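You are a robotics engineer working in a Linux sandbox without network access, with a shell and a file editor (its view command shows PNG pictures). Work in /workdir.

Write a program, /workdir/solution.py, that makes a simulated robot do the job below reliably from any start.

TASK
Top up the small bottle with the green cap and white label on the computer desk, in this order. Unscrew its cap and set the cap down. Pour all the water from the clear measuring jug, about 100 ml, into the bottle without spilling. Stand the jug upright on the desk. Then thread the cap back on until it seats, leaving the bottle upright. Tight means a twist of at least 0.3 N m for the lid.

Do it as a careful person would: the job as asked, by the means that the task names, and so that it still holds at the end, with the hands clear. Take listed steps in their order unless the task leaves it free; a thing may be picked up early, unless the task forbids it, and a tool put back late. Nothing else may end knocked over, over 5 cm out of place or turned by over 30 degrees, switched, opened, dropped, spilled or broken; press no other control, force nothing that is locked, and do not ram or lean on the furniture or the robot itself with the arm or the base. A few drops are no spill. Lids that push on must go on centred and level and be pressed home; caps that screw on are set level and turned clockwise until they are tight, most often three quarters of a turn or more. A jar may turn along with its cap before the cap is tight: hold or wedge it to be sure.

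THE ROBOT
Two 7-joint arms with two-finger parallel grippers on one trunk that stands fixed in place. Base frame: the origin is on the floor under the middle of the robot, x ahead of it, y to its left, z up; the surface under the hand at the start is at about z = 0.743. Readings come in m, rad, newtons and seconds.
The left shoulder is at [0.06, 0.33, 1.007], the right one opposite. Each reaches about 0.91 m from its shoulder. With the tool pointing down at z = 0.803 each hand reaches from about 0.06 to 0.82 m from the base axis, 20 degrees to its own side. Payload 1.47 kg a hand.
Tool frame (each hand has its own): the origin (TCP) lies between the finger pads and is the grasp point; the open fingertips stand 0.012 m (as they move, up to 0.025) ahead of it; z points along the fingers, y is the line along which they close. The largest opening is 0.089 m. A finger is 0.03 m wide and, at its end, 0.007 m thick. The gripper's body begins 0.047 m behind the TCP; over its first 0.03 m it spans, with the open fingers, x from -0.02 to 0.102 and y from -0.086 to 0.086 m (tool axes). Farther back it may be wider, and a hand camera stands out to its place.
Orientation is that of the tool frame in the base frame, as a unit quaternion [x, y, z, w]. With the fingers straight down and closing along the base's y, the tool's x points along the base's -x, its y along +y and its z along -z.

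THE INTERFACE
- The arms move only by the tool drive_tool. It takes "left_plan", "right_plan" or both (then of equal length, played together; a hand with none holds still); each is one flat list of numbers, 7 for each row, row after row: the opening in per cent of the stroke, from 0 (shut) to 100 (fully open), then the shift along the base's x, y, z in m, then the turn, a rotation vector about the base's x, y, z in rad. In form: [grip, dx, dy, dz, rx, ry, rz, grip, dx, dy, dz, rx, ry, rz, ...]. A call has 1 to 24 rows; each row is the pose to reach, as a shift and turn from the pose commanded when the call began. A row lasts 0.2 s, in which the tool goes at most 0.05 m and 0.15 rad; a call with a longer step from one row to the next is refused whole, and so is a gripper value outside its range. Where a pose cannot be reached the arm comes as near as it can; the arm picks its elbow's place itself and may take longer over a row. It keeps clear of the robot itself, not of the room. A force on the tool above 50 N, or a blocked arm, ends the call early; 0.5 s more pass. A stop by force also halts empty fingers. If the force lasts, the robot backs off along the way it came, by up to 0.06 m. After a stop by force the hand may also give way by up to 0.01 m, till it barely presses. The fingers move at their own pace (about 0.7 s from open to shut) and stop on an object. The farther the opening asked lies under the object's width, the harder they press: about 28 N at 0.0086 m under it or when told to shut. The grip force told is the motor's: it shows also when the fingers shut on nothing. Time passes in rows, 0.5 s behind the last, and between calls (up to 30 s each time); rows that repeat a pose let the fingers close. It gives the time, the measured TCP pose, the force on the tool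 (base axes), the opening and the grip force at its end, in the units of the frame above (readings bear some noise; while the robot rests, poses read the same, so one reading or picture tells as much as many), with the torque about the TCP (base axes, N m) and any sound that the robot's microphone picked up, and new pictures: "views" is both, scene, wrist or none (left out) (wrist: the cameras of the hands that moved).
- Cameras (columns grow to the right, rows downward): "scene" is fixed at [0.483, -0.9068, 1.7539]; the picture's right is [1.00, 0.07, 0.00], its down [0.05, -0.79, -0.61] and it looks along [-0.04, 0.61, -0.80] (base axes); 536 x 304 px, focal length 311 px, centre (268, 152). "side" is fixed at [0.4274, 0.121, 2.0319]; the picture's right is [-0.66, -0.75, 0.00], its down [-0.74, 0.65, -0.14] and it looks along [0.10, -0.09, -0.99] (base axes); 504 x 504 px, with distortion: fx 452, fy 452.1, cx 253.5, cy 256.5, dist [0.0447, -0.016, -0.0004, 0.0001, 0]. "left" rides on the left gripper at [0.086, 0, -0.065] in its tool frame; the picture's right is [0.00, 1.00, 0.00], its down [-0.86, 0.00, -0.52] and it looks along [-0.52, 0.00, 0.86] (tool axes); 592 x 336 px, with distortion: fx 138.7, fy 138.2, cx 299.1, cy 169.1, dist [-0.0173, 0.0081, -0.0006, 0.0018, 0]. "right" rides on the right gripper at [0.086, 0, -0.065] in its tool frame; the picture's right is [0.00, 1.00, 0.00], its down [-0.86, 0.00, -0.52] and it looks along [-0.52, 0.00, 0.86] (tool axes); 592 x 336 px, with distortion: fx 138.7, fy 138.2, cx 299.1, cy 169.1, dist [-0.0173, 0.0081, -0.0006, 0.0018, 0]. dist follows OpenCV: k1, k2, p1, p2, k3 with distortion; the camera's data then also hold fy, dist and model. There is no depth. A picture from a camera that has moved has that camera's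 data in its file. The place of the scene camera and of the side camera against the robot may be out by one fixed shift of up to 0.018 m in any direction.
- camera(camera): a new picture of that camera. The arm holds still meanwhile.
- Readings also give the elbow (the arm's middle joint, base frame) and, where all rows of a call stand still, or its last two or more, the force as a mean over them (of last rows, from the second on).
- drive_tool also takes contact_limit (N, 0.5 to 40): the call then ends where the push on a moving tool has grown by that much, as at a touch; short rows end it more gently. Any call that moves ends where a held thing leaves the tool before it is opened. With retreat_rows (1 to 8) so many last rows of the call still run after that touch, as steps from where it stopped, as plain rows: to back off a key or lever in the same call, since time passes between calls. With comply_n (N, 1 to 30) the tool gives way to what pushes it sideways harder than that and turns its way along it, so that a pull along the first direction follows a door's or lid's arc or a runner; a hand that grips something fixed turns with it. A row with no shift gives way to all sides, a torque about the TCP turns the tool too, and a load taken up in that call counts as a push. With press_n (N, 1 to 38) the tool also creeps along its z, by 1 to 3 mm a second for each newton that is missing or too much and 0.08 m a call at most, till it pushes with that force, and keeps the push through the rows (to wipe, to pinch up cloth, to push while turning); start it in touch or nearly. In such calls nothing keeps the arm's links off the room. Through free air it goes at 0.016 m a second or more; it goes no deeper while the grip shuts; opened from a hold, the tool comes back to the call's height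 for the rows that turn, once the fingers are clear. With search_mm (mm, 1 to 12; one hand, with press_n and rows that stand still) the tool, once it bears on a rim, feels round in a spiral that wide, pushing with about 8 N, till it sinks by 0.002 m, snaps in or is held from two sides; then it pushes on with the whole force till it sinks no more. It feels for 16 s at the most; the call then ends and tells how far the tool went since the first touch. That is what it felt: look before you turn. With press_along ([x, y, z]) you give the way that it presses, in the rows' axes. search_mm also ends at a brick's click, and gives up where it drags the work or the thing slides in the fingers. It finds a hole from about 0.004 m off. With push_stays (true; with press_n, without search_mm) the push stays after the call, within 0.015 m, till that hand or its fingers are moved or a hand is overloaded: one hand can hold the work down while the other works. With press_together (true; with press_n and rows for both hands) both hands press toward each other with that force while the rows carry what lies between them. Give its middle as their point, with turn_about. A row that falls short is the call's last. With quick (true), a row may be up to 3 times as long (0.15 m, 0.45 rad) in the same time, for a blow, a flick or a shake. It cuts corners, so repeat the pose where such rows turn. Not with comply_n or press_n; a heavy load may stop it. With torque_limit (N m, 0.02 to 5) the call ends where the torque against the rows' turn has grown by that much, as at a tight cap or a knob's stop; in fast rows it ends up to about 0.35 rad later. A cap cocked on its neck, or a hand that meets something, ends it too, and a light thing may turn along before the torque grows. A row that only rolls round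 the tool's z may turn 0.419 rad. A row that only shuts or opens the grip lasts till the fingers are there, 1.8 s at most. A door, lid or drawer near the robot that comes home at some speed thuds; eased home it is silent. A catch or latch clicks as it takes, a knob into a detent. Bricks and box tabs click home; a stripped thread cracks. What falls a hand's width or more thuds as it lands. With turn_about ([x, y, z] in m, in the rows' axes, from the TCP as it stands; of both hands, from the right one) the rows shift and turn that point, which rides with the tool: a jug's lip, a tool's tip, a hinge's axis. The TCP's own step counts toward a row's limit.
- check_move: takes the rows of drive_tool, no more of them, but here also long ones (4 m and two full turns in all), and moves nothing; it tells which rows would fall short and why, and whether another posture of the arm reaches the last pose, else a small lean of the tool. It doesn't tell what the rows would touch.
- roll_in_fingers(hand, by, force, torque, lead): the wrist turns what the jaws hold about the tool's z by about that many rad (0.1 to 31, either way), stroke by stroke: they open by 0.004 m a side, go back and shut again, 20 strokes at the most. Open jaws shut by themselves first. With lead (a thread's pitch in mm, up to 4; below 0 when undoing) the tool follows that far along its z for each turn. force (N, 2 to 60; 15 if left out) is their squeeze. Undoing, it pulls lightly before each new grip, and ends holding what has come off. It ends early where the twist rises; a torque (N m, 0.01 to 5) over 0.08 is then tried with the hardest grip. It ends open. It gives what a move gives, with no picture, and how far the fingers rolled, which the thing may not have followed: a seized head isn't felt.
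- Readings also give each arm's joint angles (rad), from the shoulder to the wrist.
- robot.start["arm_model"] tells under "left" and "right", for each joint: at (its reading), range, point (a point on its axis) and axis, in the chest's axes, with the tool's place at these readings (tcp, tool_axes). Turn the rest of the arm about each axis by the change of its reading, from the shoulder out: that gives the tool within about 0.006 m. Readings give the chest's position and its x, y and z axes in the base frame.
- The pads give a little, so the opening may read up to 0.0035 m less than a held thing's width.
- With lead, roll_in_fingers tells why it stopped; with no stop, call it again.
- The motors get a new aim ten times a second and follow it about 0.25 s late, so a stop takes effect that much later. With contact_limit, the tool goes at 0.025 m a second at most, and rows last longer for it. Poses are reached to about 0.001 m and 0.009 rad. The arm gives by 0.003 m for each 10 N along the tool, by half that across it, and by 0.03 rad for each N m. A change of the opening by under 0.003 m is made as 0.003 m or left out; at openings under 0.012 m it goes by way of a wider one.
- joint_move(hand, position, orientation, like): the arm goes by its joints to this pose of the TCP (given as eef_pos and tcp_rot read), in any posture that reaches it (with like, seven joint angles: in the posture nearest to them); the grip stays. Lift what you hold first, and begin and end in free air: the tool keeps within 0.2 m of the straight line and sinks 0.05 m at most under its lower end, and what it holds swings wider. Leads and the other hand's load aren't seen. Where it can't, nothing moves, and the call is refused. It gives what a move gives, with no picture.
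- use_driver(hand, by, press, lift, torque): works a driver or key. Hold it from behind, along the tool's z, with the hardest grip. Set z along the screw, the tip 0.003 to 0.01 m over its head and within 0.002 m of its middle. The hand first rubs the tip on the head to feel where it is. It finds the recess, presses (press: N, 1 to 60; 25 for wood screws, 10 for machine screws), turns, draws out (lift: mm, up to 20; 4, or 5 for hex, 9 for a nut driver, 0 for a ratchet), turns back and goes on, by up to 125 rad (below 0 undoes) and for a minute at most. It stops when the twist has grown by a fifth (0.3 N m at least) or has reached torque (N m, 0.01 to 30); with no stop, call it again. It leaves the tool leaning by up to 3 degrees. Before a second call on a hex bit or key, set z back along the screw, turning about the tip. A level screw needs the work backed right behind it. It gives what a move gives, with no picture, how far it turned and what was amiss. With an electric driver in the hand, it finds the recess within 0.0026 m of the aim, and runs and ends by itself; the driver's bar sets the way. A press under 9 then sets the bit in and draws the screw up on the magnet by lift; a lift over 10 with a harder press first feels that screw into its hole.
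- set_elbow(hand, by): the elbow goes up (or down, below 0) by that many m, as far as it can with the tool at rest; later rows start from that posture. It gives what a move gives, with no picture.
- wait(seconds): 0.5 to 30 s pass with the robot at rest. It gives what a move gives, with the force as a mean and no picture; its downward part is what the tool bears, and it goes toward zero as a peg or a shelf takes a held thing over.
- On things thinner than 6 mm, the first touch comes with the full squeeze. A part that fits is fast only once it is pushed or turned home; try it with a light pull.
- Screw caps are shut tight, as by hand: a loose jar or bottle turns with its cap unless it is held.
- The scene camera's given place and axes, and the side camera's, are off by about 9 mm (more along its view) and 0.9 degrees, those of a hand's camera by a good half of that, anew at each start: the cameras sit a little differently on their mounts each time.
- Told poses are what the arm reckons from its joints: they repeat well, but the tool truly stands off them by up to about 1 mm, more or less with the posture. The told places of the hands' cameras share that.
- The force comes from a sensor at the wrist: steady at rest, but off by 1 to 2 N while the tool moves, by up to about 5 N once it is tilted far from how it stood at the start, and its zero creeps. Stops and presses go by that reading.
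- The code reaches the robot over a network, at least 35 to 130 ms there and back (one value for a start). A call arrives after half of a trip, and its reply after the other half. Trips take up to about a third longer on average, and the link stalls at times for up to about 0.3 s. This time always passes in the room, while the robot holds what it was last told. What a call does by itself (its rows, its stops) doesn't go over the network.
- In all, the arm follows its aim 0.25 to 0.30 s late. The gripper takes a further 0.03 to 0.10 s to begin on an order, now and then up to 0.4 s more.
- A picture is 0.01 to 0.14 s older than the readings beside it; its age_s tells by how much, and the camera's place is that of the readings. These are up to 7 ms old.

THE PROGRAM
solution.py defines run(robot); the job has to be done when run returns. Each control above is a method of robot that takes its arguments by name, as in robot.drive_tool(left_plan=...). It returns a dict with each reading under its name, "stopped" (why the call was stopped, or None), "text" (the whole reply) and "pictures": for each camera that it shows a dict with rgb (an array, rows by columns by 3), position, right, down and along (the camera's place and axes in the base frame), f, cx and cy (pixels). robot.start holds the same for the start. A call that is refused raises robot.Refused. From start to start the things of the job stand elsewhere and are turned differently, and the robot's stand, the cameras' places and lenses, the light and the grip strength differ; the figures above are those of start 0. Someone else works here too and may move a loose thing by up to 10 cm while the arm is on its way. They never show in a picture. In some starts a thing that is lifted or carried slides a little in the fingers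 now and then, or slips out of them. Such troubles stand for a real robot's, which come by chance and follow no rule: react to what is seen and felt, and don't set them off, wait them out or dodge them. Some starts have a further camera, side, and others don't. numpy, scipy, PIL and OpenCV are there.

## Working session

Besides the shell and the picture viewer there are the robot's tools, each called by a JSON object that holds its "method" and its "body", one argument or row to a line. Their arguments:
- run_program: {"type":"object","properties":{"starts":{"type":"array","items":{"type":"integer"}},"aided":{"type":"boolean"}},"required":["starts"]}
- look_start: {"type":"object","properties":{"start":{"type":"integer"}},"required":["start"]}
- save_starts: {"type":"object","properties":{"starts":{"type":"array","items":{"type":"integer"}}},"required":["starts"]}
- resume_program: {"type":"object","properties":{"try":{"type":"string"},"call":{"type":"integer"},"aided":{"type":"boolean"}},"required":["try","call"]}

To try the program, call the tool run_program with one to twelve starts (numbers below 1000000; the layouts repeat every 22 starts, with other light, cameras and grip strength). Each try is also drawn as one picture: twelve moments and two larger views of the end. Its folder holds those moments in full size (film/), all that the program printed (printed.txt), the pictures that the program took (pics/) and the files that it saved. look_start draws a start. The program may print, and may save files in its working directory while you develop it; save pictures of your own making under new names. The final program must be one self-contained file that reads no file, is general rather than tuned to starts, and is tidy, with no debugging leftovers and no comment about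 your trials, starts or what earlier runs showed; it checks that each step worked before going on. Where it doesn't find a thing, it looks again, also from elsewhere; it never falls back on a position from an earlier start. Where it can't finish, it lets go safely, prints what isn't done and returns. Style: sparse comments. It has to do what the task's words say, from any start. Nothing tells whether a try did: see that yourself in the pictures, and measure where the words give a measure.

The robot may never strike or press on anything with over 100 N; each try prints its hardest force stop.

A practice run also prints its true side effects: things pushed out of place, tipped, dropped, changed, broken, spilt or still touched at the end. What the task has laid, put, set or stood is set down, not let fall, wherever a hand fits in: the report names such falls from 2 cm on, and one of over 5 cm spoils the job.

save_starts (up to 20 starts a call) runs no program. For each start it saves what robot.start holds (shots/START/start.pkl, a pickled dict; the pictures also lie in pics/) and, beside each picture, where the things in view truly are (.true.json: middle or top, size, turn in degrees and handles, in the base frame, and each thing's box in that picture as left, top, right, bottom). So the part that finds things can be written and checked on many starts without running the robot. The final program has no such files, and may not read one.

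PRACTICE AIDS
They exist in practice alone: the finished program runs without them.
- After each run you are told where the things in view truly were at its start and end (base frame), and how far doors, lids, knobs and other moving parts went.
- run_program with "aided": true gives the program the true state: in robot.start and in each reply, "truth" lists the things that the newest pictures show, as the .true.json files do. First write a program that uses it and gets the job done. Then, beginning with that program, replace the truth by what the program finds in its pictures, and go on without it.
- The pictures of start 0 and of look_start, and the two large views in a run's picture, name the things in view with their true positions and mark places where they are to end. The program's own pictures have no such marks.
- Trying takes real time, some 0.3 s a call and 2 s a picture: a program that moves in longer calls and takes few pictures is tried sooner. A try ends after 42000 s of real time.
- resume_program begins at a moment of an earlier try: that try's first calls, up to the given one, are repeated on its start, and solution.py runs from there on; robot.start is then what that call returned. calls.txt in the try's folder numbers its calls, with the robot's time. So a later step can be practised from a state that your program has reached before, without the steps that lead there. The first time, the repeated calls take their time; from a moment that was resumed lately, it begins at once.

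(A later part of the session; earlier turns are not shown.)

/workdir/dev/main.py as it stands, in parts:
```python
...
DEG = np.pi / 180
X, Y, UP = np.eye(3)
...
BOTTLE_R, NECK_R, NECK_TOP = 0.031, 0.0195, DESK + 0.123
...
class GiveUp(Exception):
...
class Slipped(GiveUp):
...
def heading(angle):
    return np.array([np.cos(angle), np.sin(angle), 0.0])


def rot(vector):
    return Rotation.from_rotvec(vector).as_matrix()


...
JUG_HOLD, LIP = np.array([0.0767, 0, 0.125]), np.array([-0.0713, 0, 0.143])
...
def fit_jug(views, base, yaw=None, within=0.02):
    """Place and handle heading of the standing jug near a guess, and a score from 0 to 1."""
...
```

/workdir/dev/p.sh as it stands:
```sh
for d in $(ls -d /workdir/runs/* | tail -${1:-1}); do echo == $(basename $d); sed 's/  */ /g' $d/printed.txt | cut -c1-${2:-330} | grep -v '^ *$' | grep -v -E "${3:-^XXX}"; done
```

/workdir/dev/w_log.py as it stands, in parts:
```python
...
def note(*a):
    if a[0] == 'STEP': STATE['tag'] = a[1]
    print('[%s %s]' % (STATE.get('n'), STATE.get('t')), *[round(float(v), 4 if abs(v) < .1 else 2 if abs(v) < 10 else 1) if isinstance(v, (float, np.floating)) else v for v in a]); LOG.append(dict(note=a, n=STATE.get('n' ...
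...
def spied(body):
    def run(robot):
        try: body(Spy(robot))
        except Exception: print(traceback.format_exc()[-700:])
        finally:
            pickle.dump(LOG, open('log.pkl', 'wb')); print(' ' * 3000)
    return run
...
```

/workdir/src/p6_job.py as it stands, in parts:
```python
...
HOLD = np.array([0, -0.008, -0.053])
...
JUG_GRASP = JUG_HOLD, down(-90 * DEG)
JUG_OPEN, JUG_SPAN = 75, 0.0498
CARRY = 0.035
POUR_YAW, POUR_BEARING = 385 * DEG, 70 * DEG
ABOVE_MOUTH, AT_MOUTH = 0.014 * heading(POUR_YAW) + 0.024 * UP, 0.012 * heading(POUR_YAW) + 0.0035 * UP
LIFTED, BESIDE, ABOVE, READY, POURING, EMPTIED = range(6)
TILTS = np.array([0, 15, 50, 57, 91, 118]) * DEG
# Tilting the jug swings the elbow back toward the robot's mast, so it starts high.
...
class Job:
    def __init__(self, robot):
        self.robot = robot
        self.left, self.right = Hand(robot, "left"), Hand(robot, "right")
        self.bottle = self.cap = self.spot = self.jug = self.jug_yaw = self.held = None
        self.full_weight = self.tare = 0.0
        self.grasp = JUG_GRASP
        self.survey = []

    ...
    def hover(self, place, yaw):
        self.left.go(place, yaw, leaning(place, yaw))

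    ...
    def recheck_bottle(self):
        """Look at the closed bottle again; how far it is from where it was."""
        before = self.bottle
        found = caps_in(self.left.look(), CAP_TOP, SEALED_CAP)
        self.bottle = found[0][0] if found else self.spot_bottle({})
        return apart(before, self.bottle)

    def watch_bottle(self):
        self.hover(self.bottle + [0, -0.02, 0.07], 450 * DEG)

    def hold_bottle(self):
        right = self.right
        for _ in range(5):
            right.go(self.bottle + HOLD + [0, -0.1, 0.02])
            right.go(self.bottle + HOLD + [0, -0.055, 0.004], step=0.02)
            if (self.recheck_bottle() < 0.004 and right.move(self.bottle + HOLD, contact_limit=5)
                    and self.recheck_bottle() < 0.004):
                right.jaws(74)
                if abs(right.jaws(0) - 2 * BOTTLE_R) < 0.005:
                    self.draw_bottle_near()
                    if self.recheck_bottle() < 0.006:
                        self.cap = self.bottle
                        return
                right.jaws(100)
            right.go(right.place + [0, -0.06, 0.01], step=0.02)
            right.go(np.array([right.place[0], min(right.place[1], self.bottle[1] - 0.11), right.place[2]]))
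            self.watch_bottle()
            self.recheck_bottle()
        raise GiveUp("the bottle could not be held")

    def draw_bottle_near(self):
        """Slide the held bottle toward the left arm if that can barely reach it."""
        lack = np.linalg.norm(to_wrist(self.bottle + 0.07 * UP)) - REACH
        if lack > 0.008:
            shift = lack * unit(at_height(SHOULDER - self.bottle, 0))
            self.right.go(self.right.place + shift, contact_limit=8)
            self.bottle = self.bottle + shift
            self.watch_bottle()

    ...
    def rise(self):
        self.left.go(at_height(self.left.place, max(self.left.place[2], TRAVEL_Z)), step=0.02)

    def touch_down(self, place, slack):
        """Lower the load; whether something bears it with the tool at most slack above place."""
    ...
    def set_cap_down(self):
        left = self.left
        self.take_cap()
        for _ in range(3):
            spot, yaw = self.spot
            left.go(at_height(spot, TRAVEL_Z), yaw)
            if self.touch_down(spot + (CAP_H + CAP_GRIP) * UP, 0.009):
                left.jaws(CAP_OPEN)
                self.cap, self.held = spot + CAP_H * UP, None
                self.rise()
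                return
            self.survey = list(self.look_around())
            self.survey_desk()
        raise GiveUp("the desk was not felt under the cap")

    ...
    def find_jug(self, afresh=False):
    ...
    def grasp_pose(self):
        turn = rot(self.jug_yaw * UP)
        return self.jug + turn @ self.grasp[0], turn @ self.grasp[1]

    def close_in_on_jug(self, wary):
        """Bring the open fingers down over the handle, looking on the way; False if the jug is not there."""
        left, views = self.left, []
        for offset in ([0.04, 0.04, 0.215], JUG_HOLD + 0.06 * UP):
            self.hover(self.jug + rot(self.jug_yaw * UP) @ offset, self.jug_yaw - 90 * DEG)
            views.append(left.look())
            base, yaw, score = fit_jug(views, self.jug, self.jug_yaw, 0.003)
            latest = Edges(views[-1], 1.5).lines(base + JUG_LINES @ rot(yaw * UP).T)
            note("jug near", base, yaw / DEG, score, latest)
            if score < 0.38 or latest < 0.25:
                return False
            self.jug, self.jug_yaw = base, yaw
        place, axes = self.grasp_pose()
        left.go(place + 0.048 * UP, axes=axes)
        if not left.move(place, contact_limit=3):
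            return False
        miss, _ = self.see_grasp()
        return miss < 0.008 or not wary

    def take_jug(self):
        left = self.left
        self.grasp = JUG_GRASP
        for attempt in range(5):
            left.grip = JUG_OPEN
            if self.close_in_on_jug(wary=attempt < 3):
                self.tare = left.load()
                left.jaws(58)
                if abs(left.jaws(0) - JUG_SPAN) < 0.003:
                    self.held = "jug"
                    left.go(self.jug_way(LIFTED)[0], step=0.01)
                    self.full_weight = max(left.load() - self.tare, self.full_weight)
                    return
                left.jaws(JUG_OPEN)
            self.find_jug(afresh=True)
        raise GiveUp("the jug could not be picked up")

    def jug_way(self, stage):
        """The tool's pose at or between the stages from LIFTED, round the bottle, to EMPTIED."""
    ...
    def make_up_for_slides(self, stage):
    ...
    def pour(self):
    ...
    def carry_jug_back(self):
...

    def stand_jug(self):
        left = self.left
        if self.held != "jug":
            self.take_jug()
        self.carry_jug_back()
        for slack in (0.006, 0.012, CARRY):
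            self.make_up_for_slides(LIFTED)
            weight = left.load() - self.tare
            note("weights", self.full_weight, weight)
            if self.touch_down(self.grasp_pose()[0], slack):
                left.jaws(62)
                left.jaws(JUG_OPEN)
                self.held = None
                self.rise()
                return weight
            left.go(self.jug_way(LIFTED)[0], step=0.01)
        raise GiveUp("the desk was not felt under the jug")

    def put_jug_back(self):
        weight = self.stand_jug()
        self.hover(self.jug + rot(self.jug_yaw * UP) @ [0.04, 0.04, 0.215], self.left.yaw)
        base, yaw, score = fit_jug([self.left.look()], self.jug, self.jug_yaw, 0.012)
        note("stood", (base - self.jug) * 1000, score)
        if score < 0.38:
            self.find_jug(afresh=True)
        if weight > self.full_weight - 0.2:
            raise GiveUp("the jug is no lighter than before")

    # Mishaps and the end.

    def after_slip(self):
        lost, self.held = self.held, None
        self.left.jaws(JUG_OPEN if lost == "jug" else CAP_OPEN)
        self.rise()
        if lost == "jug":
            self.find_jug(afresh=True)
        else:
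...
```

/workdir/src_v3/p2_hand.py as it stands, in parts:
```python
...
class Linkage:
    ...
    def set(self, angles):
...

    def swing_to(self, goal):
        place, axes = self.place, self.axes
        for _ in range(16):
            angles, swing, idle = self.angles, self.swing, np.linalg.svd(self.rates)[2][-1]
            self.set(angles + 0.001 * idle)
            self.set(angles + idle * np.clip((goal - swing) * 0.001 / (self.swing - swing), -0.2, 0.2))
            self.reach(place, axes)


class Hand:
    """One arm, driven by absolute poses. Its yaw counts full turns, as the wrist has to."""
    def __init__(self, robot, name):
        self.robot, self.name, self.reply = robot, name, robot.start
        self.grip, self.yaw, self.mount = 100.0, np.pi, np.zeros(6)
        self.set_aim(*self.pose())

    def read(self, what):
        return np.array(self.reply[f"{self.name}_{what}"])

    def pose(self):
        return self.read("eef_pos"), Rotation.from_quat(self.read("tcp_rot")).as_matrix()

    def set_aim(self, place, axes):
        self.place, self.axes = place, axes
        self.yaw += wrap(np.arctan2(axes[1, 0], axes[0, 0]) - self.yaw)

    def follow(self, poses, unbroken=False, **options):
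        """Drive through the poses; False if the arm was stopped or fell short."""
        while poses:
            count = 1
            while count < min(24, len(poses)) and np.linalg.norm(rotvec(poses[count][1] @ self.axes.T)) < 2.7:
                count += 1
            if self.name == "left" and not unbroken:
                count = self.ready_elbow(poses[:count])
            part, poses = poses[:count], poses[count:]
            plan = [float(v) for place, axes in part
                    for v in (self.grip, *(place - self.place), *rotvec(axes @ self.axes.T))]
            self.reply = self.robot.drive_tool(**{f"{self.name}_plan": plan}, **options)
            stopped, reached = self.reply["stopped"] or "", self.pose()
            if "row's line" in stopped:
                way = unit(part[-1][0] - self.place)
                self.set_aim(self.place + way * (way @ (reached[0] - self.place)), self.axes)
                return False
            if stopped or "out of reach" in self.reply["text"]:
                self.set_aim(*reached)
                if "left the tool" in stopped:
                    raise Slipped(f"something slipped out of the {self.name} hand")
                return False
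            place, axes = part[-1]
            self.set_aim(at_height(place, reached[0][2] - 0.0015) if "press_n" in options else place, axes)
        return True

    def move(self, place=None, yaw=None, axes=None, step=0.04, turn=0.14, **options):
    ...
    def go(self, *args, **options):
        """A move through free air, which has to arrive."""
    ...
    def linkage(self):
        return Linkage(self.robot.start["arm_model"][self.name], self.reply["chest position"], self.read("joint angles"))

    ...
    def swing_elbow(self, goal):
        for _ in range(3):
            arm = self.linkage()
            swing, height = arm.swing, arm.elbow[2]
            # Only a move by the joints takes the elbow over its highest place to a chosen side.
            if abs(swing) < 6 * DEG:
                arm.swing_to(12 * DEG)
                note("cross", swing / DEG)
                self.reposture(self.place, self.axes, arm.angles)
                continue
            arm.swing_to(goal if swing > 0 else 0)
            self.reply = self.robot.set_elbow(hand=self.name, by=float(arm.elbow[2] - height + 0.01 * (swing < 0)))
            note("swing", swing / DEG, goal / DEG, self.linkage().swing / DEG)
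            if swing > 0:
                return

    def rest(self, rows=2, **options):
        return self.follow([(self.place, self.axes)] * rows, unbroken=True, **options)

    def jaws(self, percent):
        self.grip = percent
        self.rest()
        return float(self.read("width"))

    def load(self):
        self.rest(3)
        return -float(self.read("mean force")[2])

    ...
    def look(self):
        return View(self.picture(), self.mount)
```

```bash
cd /workdir; python3 - <<'E'
import re
p='src/p2_hand.py'; s=open(p).read()
s=s.replace('''    def swing_to(self, goal):
        place, axes = self.place, self.axes
        for _ in range(16):''','''    def swing_to(self, goal, steps=16):
        place, axes = self.place, self.axes
        for _ in range(steps):''')
s=s.replace('''        self.grip, self.yaw, self.mount = 100.0, np.pi, np.zeros(6)
''','''        self.grip, self.span, self.yaw, self.mount = 100.0, 0.0, np.pi, np.zeros(6)
''')
s=s.replace('''            stopped, reached = self.reply["stopped"] or "", self.pose()
''','''            stopped, reached = self.reply["stopped"] or "", self.pose()
            if "left the tool" in stopped or self.read("width") < self.span - 0.005:
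                self.set_aim(*reached)
                raise Slipped(f"something slipped out of the {self.name} hand")
''')
s=s.replace('''                self.set_aim(*reached)
                if "left the tool" in stopped:
                    raise Slipped(f"something slipped out of the {self.name} hand")
                return False
''','''                self.set_aim(*reached)
                return False
''')
s=s.replace('''        for _ in range(3):
            arm = self.linkage()
            swing, height''','''        for _ in range(8):
            arm = self.linkage()
            swing, height''')
s=s.replace('''            if abs(swing) < 6 * DEG:
                arm.swing_to(12 * DEG)
''','''            if -16 * DEG < swing < 6 * DEG:
                arm.swing_to(12 * DEG, steps=1)
''')
s=s.replace('''        self.grip = percent
        self.rest()
        return float(self.read("width"))

    def load(self):
        self.rest(3)
        return''','''        self.grip, self.span = percent, 0.0
        self.rest()
        if percent == 0:
            self.span = float(self.read("width"))
        return self.span

    def load(self):
        self.rest()
        self.reply = self.robot.wait(seconds=1.0)
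        return''')
open(p,'w').write(s)

p='src/p6_job.py'; s=open(p).read()
a=s.index('    def hold_bottle(self):'); b=s.index('    def draw_bottle_near')
s=s[:a]+'''    def close_in_on_bottle(self):
        """Bring the open right hand round the bottle by short steps; False if that has moved."""
        for gap in np.linspace(0.15, 0, 6):
            place = self.bottle + HOLD + [0, -gap, 1.33 * gap ** 2]
            if not self.right.move(place, contact_limit=5) or self.recheck_bottle() > 0.004:
                return False
        return True

    def hold_bottle(self):
        right = self.right
        for _ in range(5):
            if self.close_in_on_bottle():
                right.jaws(74)
                if abs(right.jaws(0) - 2 * BOTTLE_R) < 0.005:
                    self.draw_bottle_near()
                    if self.recheck_bottle() < 0.006:
                        self.cap = self.bottle
                        return
                right.jaws(100)
            _, y, z = self.bottle + HOLD + [0, -0.15, 0.03]
            right.go(np.array([right.place[0], min(right.place[1], y), z]), step=0.02)
            self.watch_bottle()
            self.recheck_bottle()
        raise GiveUp("the bottle could not be held")

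'''+s[b:]
a=s.index('    def stand_jug(self):'); b=s.index('    # Mishaps and the end.')
s=s[:a]+'''    def stand_jug(self):
        """Set the jug down where it was taken; whether it had got lighter."""
        left = self.left
        if self.held != "jug":
            self.take_jug()
        self.carry_jug_back()
        for slack in (0.006, 0.012, CARRY):
            self.make_up_for_slides(LIFTED)
            borne = left.load()
            if self.touch_down(self.grasp_pose()[0], slack):
                left.jaws(62)
                left.jaws(JUG_OPEN)
                self.held = None
                weight = borne - left.load()
                note("weights", self.full_weight, weight)
                self.check_jug_stands()
                return weight < self.full_weight - 0.3
            left.go(self.jug_way(LIFTED)[0], step=0.01)
        raise GiveUp("the desk was not felt under the jug")

    def check_jug_stands(self):
        self.rise()
        self.hover(self.jug + rot(self.jug_yaw * UP) @ OVER_JUG, self.left.yaw)
        base, yaw, score = fit_jug([self.left.look()], self.jug, self.jug_yaw, 0.012)
        note("stood", (base - self.jug) * 1000, score)
        self.jug, self.jug_yaw = base, yaw
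        if score < 0.38:
            self.find_jug(afresh=True)

    def put_jug_back(self):
        if not self.stand_jug():
            self.pour()
            if not self.stand_jug():
                raise GiveUp("the jug is no lighter than before")

'''+s[b:]
s=s.replace('''                self.tare = left.load()
''','''                tare = left.load()
''').replace('max(left.load() - self.tare, self.full_weight)','max(left.load() - tare, self.full_weight)').replace('self.full_weight = self.tare = 0.0','self.full_weight = 0.0')
s=s.replace('for offset in ([0.04, 0.04, 0.215], JUG_HOLD + 0.06 * UP):','for offset in (OVER_JUG, JUG_HOLD + 0.06 * UP):')
s=s.replace('''JUG_OPEN, JUG_SPAN = 75, 0.0498
CARRY = 0.035
''','''JUG_OPEN, JUG_SPAN = 75, 0.0498
OVER_JUG, CARRY = np.array([0.04, 0.04, 0.215]), 0.035
''')
s=s.replace('57, 91, 118]','57, 91, 112]')
open(p,'w').write(s)
E
grep -n "tare\|jaws(" src/p6_job.py
```

```text
108:                right.jaws(74)
109:                if abs(right.jaws(0) - 2 * BOTTLE_R) < 0.005:
114:                right.jaws(100)
133:        return abs(self.left.jaws(0) - 2 * CAP_R) < 0.003
153:            left.jaws(CAP_OPEN)
232:                left.jaws(CAP_OPEN + 6)
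254:                left.jaws(CAP_OPEN)
288:            left.jaws(CAP_OPEN)
303:        left.jaws(CAP_OPEN)
314:                self.left.jaws(CAP_OPEN)
372:                tare = left.load()
373:                left.jaws(58)
374:                if abs(left.jaws(0) - JUG_SPAN) < 0.003:
377:                    self.full_weight = max(left.load() - tare, self.full_weight)
379:                left.jaws(JUG_OPEN)
462:                left.jaws(62)
463:                left.jaws(JUG_OPEN)
491:        self.left.jaws(JUG_OPEN if lost == "jug" else CAP_OPEN)
513:        self.left.jaws(max(self.left.grip, CAP_OPEN))
520:            right.jaws(74)
521:            right.jaws(100)
```

```bash
cd /workdir; python3 - <<'E'
p='src/p2_hand.py'; s=open(p).read()
s=s.replace('''        self.rest()
        if percent == 0:
            self.span = float(self.read("width"))
        return self.span
''','''        self.rest()

    def shut(self):
        self.jaws(0)
        self.span = float(self.read("width"))
        return self.span
''')
open(p,'w').write(s)
p='src/p6_job.py'; s=open(p).read()
s=s.replace('.jaws(0)','.shut()')
open(p,'w').write(s)
E
cat > dev/w_trouble.py <<'E'

_run = run
def body(robot):
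    rng = np.random.default_rng(int(robot.start['pictures']['left']['rgb'].sum()))
    def shift(): return heading(rng.uniform(0, 7)) * rng.uniform(.03, .09)
    done = set()
    def once(k):
        if k in done: return False
        done.add(k); return True
    # bottle believed elsewhere for the first looks
    old_close, old_re = Job.close_in_on_bottle, Job.recheck_bottle
    blind = [0]
    def close(self):
        if once('b'):
            d = shift(); d[1] = abs(d[1]) * rng.choice([1, -.5]); blind[0] = int(rng.integers(0, 3)); self.bottle = self.bottle + d; note('EMU bottle', d, blind[0]); self.watch_bottle()
        return old_close(self)
    def re(self):
        if blind[0]: blind[0] -= 1; return 0
        m = old_re(self); m > .003 and note('moved', m); return m
    Job.close_in_on_bottle, Job.recheck_bottle = close, re
    old_jug = Job.close_in_on_jug
    def cj(self, wary):
        if once('j'):
            d = shift(); self.jug = self.jug + d; self.jug_yaw = np.clip(self.jug_yaw + rng.uniform(-.3, .3), 4.5, 10.7); note('EMU jug', d)
        return old_jug(self, wary)
    Job.close_in_on_jug = cj
    old_screw = Job.screw_cap_on
    def sc(self):
        if once('c'):
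            d = shift(); self.cap = self.cap + d; note('EMU cap', d)
        return old_screw(self)
    Job.screw_cap_on = sc
    old_go, old_init = Hand.go, Job.__init__
    J = []
    def init(self, r): old_init(self, r); J.append(self)
    Job.__init__ = init
    def go(self, place=None, *a, **k):
        key = (STATE['tag'], J[0].held)
        if self.name == 'left' and J[0].held and once(key) and rng.random() < (.8 if J[0].held == 'cap' else .4):
            h = rng.uniform(.01, .03) if J[0].held == 'jug' else rng.uniform(.0, .05) if 'unscrew' in key[0] else rng.uniform(.02, .12)
            if 'down' in key[0]:
                if rng.random() < .5: return old_go(self, place, *a, **k)
                old_go(self, place, *a, **k); h = -rng.uniform(0, .12)
            if 'stand' in key[0]: h = -0.01
            old_go(self, self.place + h * UP, step=.01); note('EMU drop', key, h)
            self.robot.drive_tool(left_plan=[66., 0, 0, 0, 0, 0, 0] * 3 + ([0., 0, 0, 0, 0, 0, 0] * 2))
        return old_go(self, place, *a, **k)
    Hand.go = go
    _run(robot)
run = spied(body)
E
sh mk.sh dev/w_log.py dev/w_trouble.py
```

```text
(no output)
```

{"method": "run_program", "body": {
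  "starts": [0,12,18,21,5,15],
  "aided": true
}}

```text
start 0: the program ran to its end; ended at 279 s after 170 calls; force stops 0; side effects: none; picture: runs/024_start0/film.png
truly, at the start (base frame, m): vitamin bottle middle [0.419, -0.005, 0.804], turned -114.0 degrees; measuring jug middle [0.485, 0.133, 0.815], turned 12.0 degrees; desk top top [0.67, -0.14, 0.743], turned 0.0 degrees; lid middle [0.419, -0.005, 0.859], turned -114.0 degrees; power bank middle [0.52, 0.28, 0.75], turned 70.0 degrees
truly, at the end (base frame, m): vitamin bottle middle [0.42, -0.005, 0.804], turned -114.0 degrees; measuring jug middle [0.457, 0.208, 0.815], turned 18.0 degrees; desk top top [0.67, -0.14, 0.743], turned 0.0 degrees; lid middle [0.42, -0.005, 0.859], turned -25.0 degrees; laptop lid middle [0.485, -0.345, 0.761], turned to -0.0 degrees (shut 0.0, open 112.0); laptop middle [0.488, -0.345, 0.749], turned -91.0 degrees; computer number pad 0 key middle [0.662, -0.212, 0.76], slid to -0.0 (shut 0.0, open 0.003); computer space key middle [0.635, -0.026, 0.76], slid to -0.0 (shut 0.0, open 0.003); computer m key middle [0.66, -0.073, 0.76], slid to -0.0 (shut 0.0, open 0.003); computer n key middle [0.659, -0.053, 0.76], slid to -0.0 (shut 0.0, open 0.003); computer enter key middle [0.682, -0.145, 0.76], slid to -0.0 (shut 0.0, open 0.003); computer l key middle [0.681, -0.107, 0.76], slid to -0.0 (shut 0.0, open 0.003); computer keyboard middle [0.678, -0.1, 0.75], turned -89.0 degrees; computer b key middle [0.659, -0.033, 0.76], slid to -0.0 (shut 0.0, open 0.003); computer number pad 1 key middle [0.683, -0.212, 0.76], slid to -0.0 (shut 0.0, open 0.003); computer k key middle [0.681, -0.087, 0.76], slid to -0.0 (shut 0.0, open 0.003)
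truly, parts that move: laptop lid turns from 0 (shut) to 112 (open) degrees: -0 at the start, -0 to -0 on the way, -0 at the end; computer number pad 0 key slides from 0 (shut) to 3 (open) mm: -0 at the start, -0 to -0 on the way, -0 at the end; computer number pad 1 key slides from 0 (shut) to 3 (open) mm: -0 at the start, -0 to -0 on the way, -0 at the end; computer m key slides from 0 (shut) to 3 (open) mm: -0 at the start, -0 to -0 on the way, -0 at the end; computer enter key slides from 0 (shut) to 3 (open) mm: -0 at the start, -0 to -0 on the way, -0 at the end; computer number pad 2 key slides from 0 (shut) to 3 (open) mm: -0 at the start, -0 to -0 on the way, -0 at the end; computer space key slides from 0 (shut) to 3 (open) mm: -0 at the start, -0 to -0 on the way, -0 at the end; computer number pad 3 key slides from 0 (shut) to 3 (open) mm: -0 at the start, -0 to -0 on the way, -0 at the end

start 12: the program ran to its end; ended at 244 s after 145 calls; force stops 0; side effects: none; picture: runs/024_start12/film.png
truly, at the start (base frame, m): vitamin bottle middle [0.482, -0.124, 0.804], turned -85.0 degrees; measuring jug middle [0.548, 0.071, 0.815], turned 124.0 degrees; desk top top [0.72, -0.14, 0.743], turned 0.0 degrees; lid middle [0.482, -0.124, 0.859], turned -85.0 degrees; laptop lid middle [0.535, -0.345, 0.761], turned to -0.0 degrees (shut 0.0, open 112.0); laptop middle [0.538, -0.345, 0.749], turned -91.0 degrees; power bank middle [0.57, 0.28, 0.75], turned 70.0 degrees
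truly, at the end (base frame, m): vitamin bottle middle [0.48, -0.122, 0.804], turned 177.0 degrees; measuring jug middle [0.548, 0.071, 0.815], turned 124.0 degrees; desk top top [0.72, -0.14, 0.743], turned 0.0 degrees; lid middle [0.48, -0.122, 0.863], turned -48.0 degrees; laptop lid middle [0.535, -0.345, 0.761], turned to -0.0 degrees (shut 0.0, open 112.0); laptop middle [0.538, -0.345, 0.749], turned -91.0 degrees; display cable plug middle [0.664, -0.367, 0.75], turned -91.0 degrees; computer number pad 0 key middle [0.712, -0.212, 0.76], slid to -0.0 (shut 0.0, open 0.003); computer number pad 3 key middle [0.734, -0.254, 0.76], slid to -0.0 (shut 0.0, open 0.003); computer number pad 2 key middle [0.733, -0.233, 0.76], slid to -0.0 (shut 0.0, open 0.003); computer number pad 1 key middle [0.733, -0.212, 0.76], slid to -0.0 (shut 0.0, open 0.003); computer number pad 6 key middle [0.755, -0.254, 0.76], slid to -0.0 (shut 0.0, open 0.003); computer number pad 5 key middle [0.754, -0.233, 0.76], slid to -0.0 (shut 0.0, open 0.003); computer number pad 4 key middle [0.754, -0.212, 0.76], slid to -0.0 (shut 0.0, open 0.003); computer enter key middle [0.732, -0.145, 0.76], slid to -0.0 (shut 0.0, open 0.003); microphone lead plug middle [0.605, -0.525, 0.75], turned -91.0 degrees
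truly, parts that move: laptop lid turns from 0 (shut) to 112 (open) degrees: -0 at the start, -0 to -0 on the way, -0 at the end; computer number pad 0 key slides from 0 (shut) to 3 (open) mm: -0 at the start, -0 to -0 on the way, -0 at the end; computer number pad 3 key slides from 0 (shut) to 3 (open) mm: -0 at the start, -0 to -0 on the way, -0 at the end; computer number pad 2 key slides from 0 (shut) to 3 (open) mm: -0 at the start, -0 to -0 on the way, -0 at the end; computer number pad 1 key slides from 0 (shut) to 3 (open) mm: -0 at the start, -0 to -0 on the way, -0 at the end; computer number pad 6 key slides from 0 (shut) to 3 (open) mm: -0 at the start, -0 to -0 on the way, -0 at the end; computer number pad 5 key slides from 0 (shut) to 3 (open) mm: -0 at the start, -0 to -0 on the way, -0 at the end; computer number pad 4 key slides from 0 (shut) to 3 (open) mm: -0 at the start, -0 to -0 on the way, -0 at the end

start 18: the program ran to its end; ended at 712 s after 401 calls; force stops 0; side effects: none; picture: runs/024_start18/film.png
truly, at the start (base frame, m): vitamin bottle middle [0.506, -0.125, 0.804], turned 100.0 degrees; measuring jug middle [0.467, 0.085, 0.815], turned -132.0 degrees; desk top top [0.67, -0.14, 0.743], turned 0.0 degrees; lid middle [0.506, -0.125, 0.859], turned 100.0 degrees; power bank middle [0.52, 0.28, 0.75], turned 70.0 degrees
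truly, at the end (base frame, m): vitamin bottle middle [0.504, -0.129, 0.804], turned -158.0 degrees; measuring jug middle [0.458, 0.082, 0.815], turned -130.0 degrees; desk top top [0.67, -0.14, 0.743], turned 0.0 degrees; laptop lid middle [0.485, -0.345, 0.761], turned to -0.0 degrees (shut 0.0, open 112.0); laptop middle [0.488, -0.345, 0.749], turned -91.0 degrees; display cable plug middle [0.614, -0.367, 0.75], turned -91.0 degrees; computer number pad 0 key middle [0.662, -0.212, 0.76], slid to -0.0 (shut 0.0, open 0.003); computer number pad 3 key middle [0.684, -0.254, 0.76], slid to -0.0 (shut 0.0, open 0.003); computer number pad 2 key middle [0.683, -0.233, 0.76], slid to -0.0 (shut 0.0, open 0.003); computer number pad 1 key middle [0.683, -0.212, 0.76], slid to -0.0 (shut 0.0, open 0.003); computer number pad 6 key middle [0.705, -0.254, 0.76], slid to -0.0 (shut 0.0, open 0.003); computer number pad 5 key middle [0.704, -0.233, 0.76], slid to -0.0 (shut 0.0, open 0.003); computer number pad 4 key middle [0.704, -0.212, 0.76], slid to -0.0 (shut 0.0, open 0.003); computer space key middle [0.635, -0.026, 0.76], slid to -0.0 (shut 0.0, open 0.003); lid middle [0.569, -0.012, 0.753], turned 2.0 degrees; computer enter key middle [0.682, -0.145, 0.76], slid to -0.0 (shut 0.0, open 0.003)
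truly, parts that move: laptop lid turns from 0 (shut) to 112 (open) degrees: -0 at the start, -0 to -0 on the way, -0 at the end; computer number pad 0 key slides from 0 (shut) to 3 (open) mm: -0 at the start, -0 to -0 on the way, -0 at the end; computer number pad 3 key slides from 0 (shut) to 3 (open) mm: -0 at the start, -0 to -0 on the way, -0 at the end; computer number pad 2 key slides from 0 (shut) to 3 (open) mm: -0 at the start, -0 to -0 on the way, -0 at the end; computer number pad 1 key slides from 0 (shut) to 3 (open) mm: -0 at the start, -0 to -0 on the way, -0 at the end; computer number pad 6 key slides from 0 (shut) to 3 (open) mm: -0 at the start, -0 to -0 on the way, -0 at the end; computer number pad 5 key slides from 0 (shut) to 3 (open) mm: -0 at the start, -0 to -0 on the way, -0 at the end; computer number pad 4 key slides from 0 (shut) to 3 (open) mm: -0 at the start, -0 to -0 on the way, -0 at the end

start 21: the program ran to its end; ended at 467 s after 305 calls; force stops 0; side effects: none; picture: runs/024_start21/film.png
truly, at the start (base frame, m): vitamin bottle middle [0.353, -0.03, 0.804], turned 103.0 degrees; measuring jug middle [0.424, 0.172, 0.815], turned -2.0 degrees; desk top top [0.62, -0.09, 0.743], turned 0.0 degrees; lid middle [0.353, -0.03, 0.859], turned 103.0 degrees
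truly, at the end (base frame, m): vitamin bottle middle [0.353, -0.03, 0.804], turned 103.0 degrees; measuring jug middle [0.423, 0.169, 0.815], turned -1.0 degrees; desk top top [0.62, -0.09, 0.743], turned 0.0 degrees; lid middle [0.353, -0.03, 0.859], turned 178.0 degrees; laptop lid middle [0.435, -0.295, 0.761], turned to -0.0 degrees (shut 0.0, open 112.0); laptop middle [0.438, -0.295, 0.749], turned -91.0 degrees; display cable plug middle [0.564, -0.317, 0.75], turned -91.0 degrees; computer number pad 0 key middle [0.612, -0.162, 0.76], slid to -0.0 (shut 0.0, open 0.003); computer number pad 2 key middle [0.633, -0.183, 0.76], slid to -0.0 (shut 0.0, open 0.003); computer number pad 1 key middle [0.633, -0.162, 0.76], slid to -0.0 (shut 0.0, open 0.003); computer number pad 3 key middle [0.634, -0.204, 0.76], slid to -0.0 (shut 0.0, open 0.003); computer enter key middle [0.632, -0.095, 0.76], slid to -0.0 (shut 0.0, open 0.003); computer m key middle [0.61, -0.023, 0.76], slid to -0.0 (shut 0.0, open 0.003); computer number pad 5 key middle [0.654, -0.183, 0.76], slid to -0.0 (shut 0.0, open 0.003); computer number pad 4 key middle [0.654, -0.162, 0.76], slid to -0.0 (shut 0.0, open 0.003); computer number pad 6 key middle [0.655, -0.204, 0.76], slid to -0.0 (shut 0.0, open 0.003)
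truly, parts that move: laptop lid turns from 0 (shut) to 112 (open) degrees: -0 at the start, -0 to -0 on the way, -0 at the end; computer number pad 0 key slides from 0 (shut) to 3 (open) mm: -0 at the start, -0 to -0 on the way, -0 at the end; computer number pad 3 key slides from 0 (shut) to 3 (open) mm: -0 at the start, -0 to -0 on the way, -0 at the end; computer number pad 2 key slides from 0 (shut) to 3 (open) mm: -0 at the start, -0 to -0 on the way, -0 at the end; computer number pad 1 key slides from 0 (shut) to 3 (open) mm: -0 at the start, -0 to -0 on the way, -0 at the end; computer number pad 6 key slides from 0 (shut) to 3 (open) mm: -0 at the start, -0 to -0 on the way, -0 at the end; computer enter key slides from 0 (shut) to 3 (open) mm: -0 at the start, -0 to -0 on the way, -0 at the end; computer number pad 5 key slides from 0 (shut) to 3 (open) mm: -0 at the start, -0 to -0 on the way, -0 at the end

start 5: the program ran to its end; ended at 411 s after 265 calls; force stops 0; side effects: pc keyboard key was pressed out of turn; picture: runs/024_start5/film.png
truly, at the start (base frame, m): vitamin bottle middle [0.488, -0.039, 0.804], turned -39.0 degrees; measuring jug middle [0.488, 0.139, 0.815], turned 74.0 degrees; desk top top [0.67, -0.09, 0.743], turned 0.0 degrees; lid middle [0.488, -0.039, 0.859], turned -39.0 degrees; laptop lid middle [0.485, -0.295, 0.761], turned to -0.0 degrees (shut 0.0, open 112.0); laptop middle [0.488, -0.295, 0.749], turned -91.0 degrees
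truly, at the end (base frame, m): vitamin bottle middle [0.488, -0.039, 0.804], turned -40.0 degrees; measuring jug middle [0.488, 0.138, 0.815], turned 74.0 degrees; desk top top [0.67, -0.09, 0.743], turned 0.0 degrees; laptop lid middle [0.485, -0.295, 0.761], turned to -0.0 degrees (shut 0.0, open 112.0); laptop middle [0.488, -0.295, 0.749], turned -91.0 degrees; computer number pad 0 key middle [0.662, -0.163, 0.76], slid to -0.0 (shut 0.0, open 0.003); display cable plug middle [0.614, -0.317, 0.75], turned -91.0 degrees; computer number pad 2 key middle [0.683, -0.183, 0.76], slid to -0.0 (shut 0.0, open 0.003); computer number pad 3 key middle [0.684, -0.204, 0.76], slid to -0.0 (shut 0.0, open 0.003); computer number pad 1 key middle [0.683, -0.162, 0.76], slid to -0.0 (shut 0.0, open 0.003); computer enter key middle [0.682, -0.095, 0.76], slid to -0.0 (shut 0.0, open 0.003); computer number pad 5 key middle [0.704, -0.183, 0.76], slid to -0.0 (shut 0.0, open 0.003); computer number pad 6 key middle [0.705, -0.204, 0.76], slid to -0.0 (shut 0.0, open 0.003); computer number pad 4 key middle [0.704, -0.162, 0.76], slid to -0.0 (shut 0.0, open 0.003); computer l key middle [0.681, -0.057, 0.76], slid to -0.0 (shut 0.0, open 0.003); computer number pad 8 key middle [0.725, -0.183, 0.76], slid to -0.0 (shut 0.0, open 0.003)
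truly, parts that move: laptop lid turns from 0 (shut) to 112 (open) degrees: -0 at the start, -0 to -0 on the way, -0 at the end; computer number pad 0 key slides from 0 (shut) to 3 (open) mm: -0 at the start, -0 to -0 on the way, -0 at the end; computer number pad 3 key slides from 0 (shut) to 3 (open) mm: -0 at the start, -0 to -0 on the way, -0 at the end; computer number pad 2 key slides from 0 (shut) to 3 (open) mm: -0 at the start, -0 to -0 on the way, -0 at the end; computer number pad 1 key slides from 0 (shut) to 3 (open) mm: -0 at the start, -0 to -0 on the way, -0 at the end; computer number pad 6 key slides from 0 (shut) to 3 (open) mm: -0 at the start, -0 to -0 on the way, -0 at the end; computer number pad 5 key slides from 0 (shut) to 3 (open) mm: -0 at the start, -0 to -0 on the way, -0 at the end; computer number pad 4 key slides from 0 (shut) to 3 (open) mm: -0 at the start, -0 to -0 on the way, -0 at the end

start 15: the program ran to its end; ended at 372 s after 225 calls; force stops 0; side effects: none; picture: runs/024_start15/film.png
truly, at the start (base frame, m): vitamin bottle middle [0.506, 0.027, 0.804], turned -56.0 degrees; measuring jug middle [0.37, 0.052, 0.815], turned -93.0 degrees; desk top top [0.62, -0.09, 0.743], turned 0.0 degrees; lid middle [0.506, 0.027, 0.859], turned -56.0 degrees; power bank middle [0.47, 0.33, 0.75], turned 70.0 degrees
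truly, at the end (base frame, m): vitamin bottle middle [0.507, 0.027, 0.804], turned -56.0 degrees; measuring jug middle [0.369, 0.05, 0.815], turned -94.0 degrees; desk top top [0.62, -0.09, 0.743], turned 0.0 degrees; lid middle [0.507, 0.027, 0.859], turned 40.0 degrees; computer number pad 0 key middle [0.612, -0.162, 0.76], slid to -0.0 (shut 0.0, open 0.003); computer enter key middle [0.632, -0.095, 0.76], slid to -0.0 (shut 0.0, open 0.003); computer number pad 1 key middle [0.633, -0.162, 0.76], slid to -0.0 (shut 0.0, open 0.003); computer l key middle [0.631, -0.057, 0.76], slid to -0.0 (shut 0.0, open 0.003); computer number pad 2 key middle [0.633, -0.183, 0.76], slid to -0.0 (shut 0.0, open 0.003); computer m key middle [0.61, -0.023, 0.76], slid to -0.0 (shut 0.0, open 0.003); computer keyboard middle [0.628, -0.05, 0.75], turned -89.0 degrees; computer k key middle [0.631, -0.037, 0.76], slid to -0.0 (shut 0.0, open 0.003); computer number pad 3 key middle [0.634, -0.204, 0.76], slid to -0.0 (shut 0.0, open 0.003); computer number pad 4 key middle [0.654, -0.162, 0.76], slid to -0.0 (shut 0.0, open 0.003); computer p key middle [0.652, -0.071, 0.76], slid to -0.0 (shut 0.0, open 0.003); computer n key middle [0.609, -0.003, 0.76], slid to -0.0 (shut 0.0, open 0.003)
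truly, parts that move: computer number pad 0 key slides from 0 (shut) to 3 (open) mm: -0 at the start, -0 to -0 on the way, -0 at the end; computer number pad 1 key slides from 0 (shut) to 3 (open) mm: -0 at the start, -0 to -0 on the way, -0 at the end; computer number pad 2 key slides from 0 (shut) to 3 (open) mm: -0 at the start, -0 to -0 on the way, -0 at the end; computer enter key slides from 0 (shut) to 3 (open) mm: -0 at the start, -0 to -0 on the way, -0 at the end; computer number pad 3 key slides from 0 (shut) to 3 (open) mm: -0 at the start, -0 to -0 on the way, -0 at the end; computer number pad 4 key slides from 0 (shut) to 3 (open) mm: -0 at the start, -0 to -0 on the way, -0 at the end; computer number pad 5 key slides from 0 (shut) to 3 (open) mm: -0 at the start, -0 to -0 on the way, -0 at the end; computer l key slides from 0 (shut) to 3 (open) mm: -0 at the start, -0 to -0 on the way, -0 at the end
```

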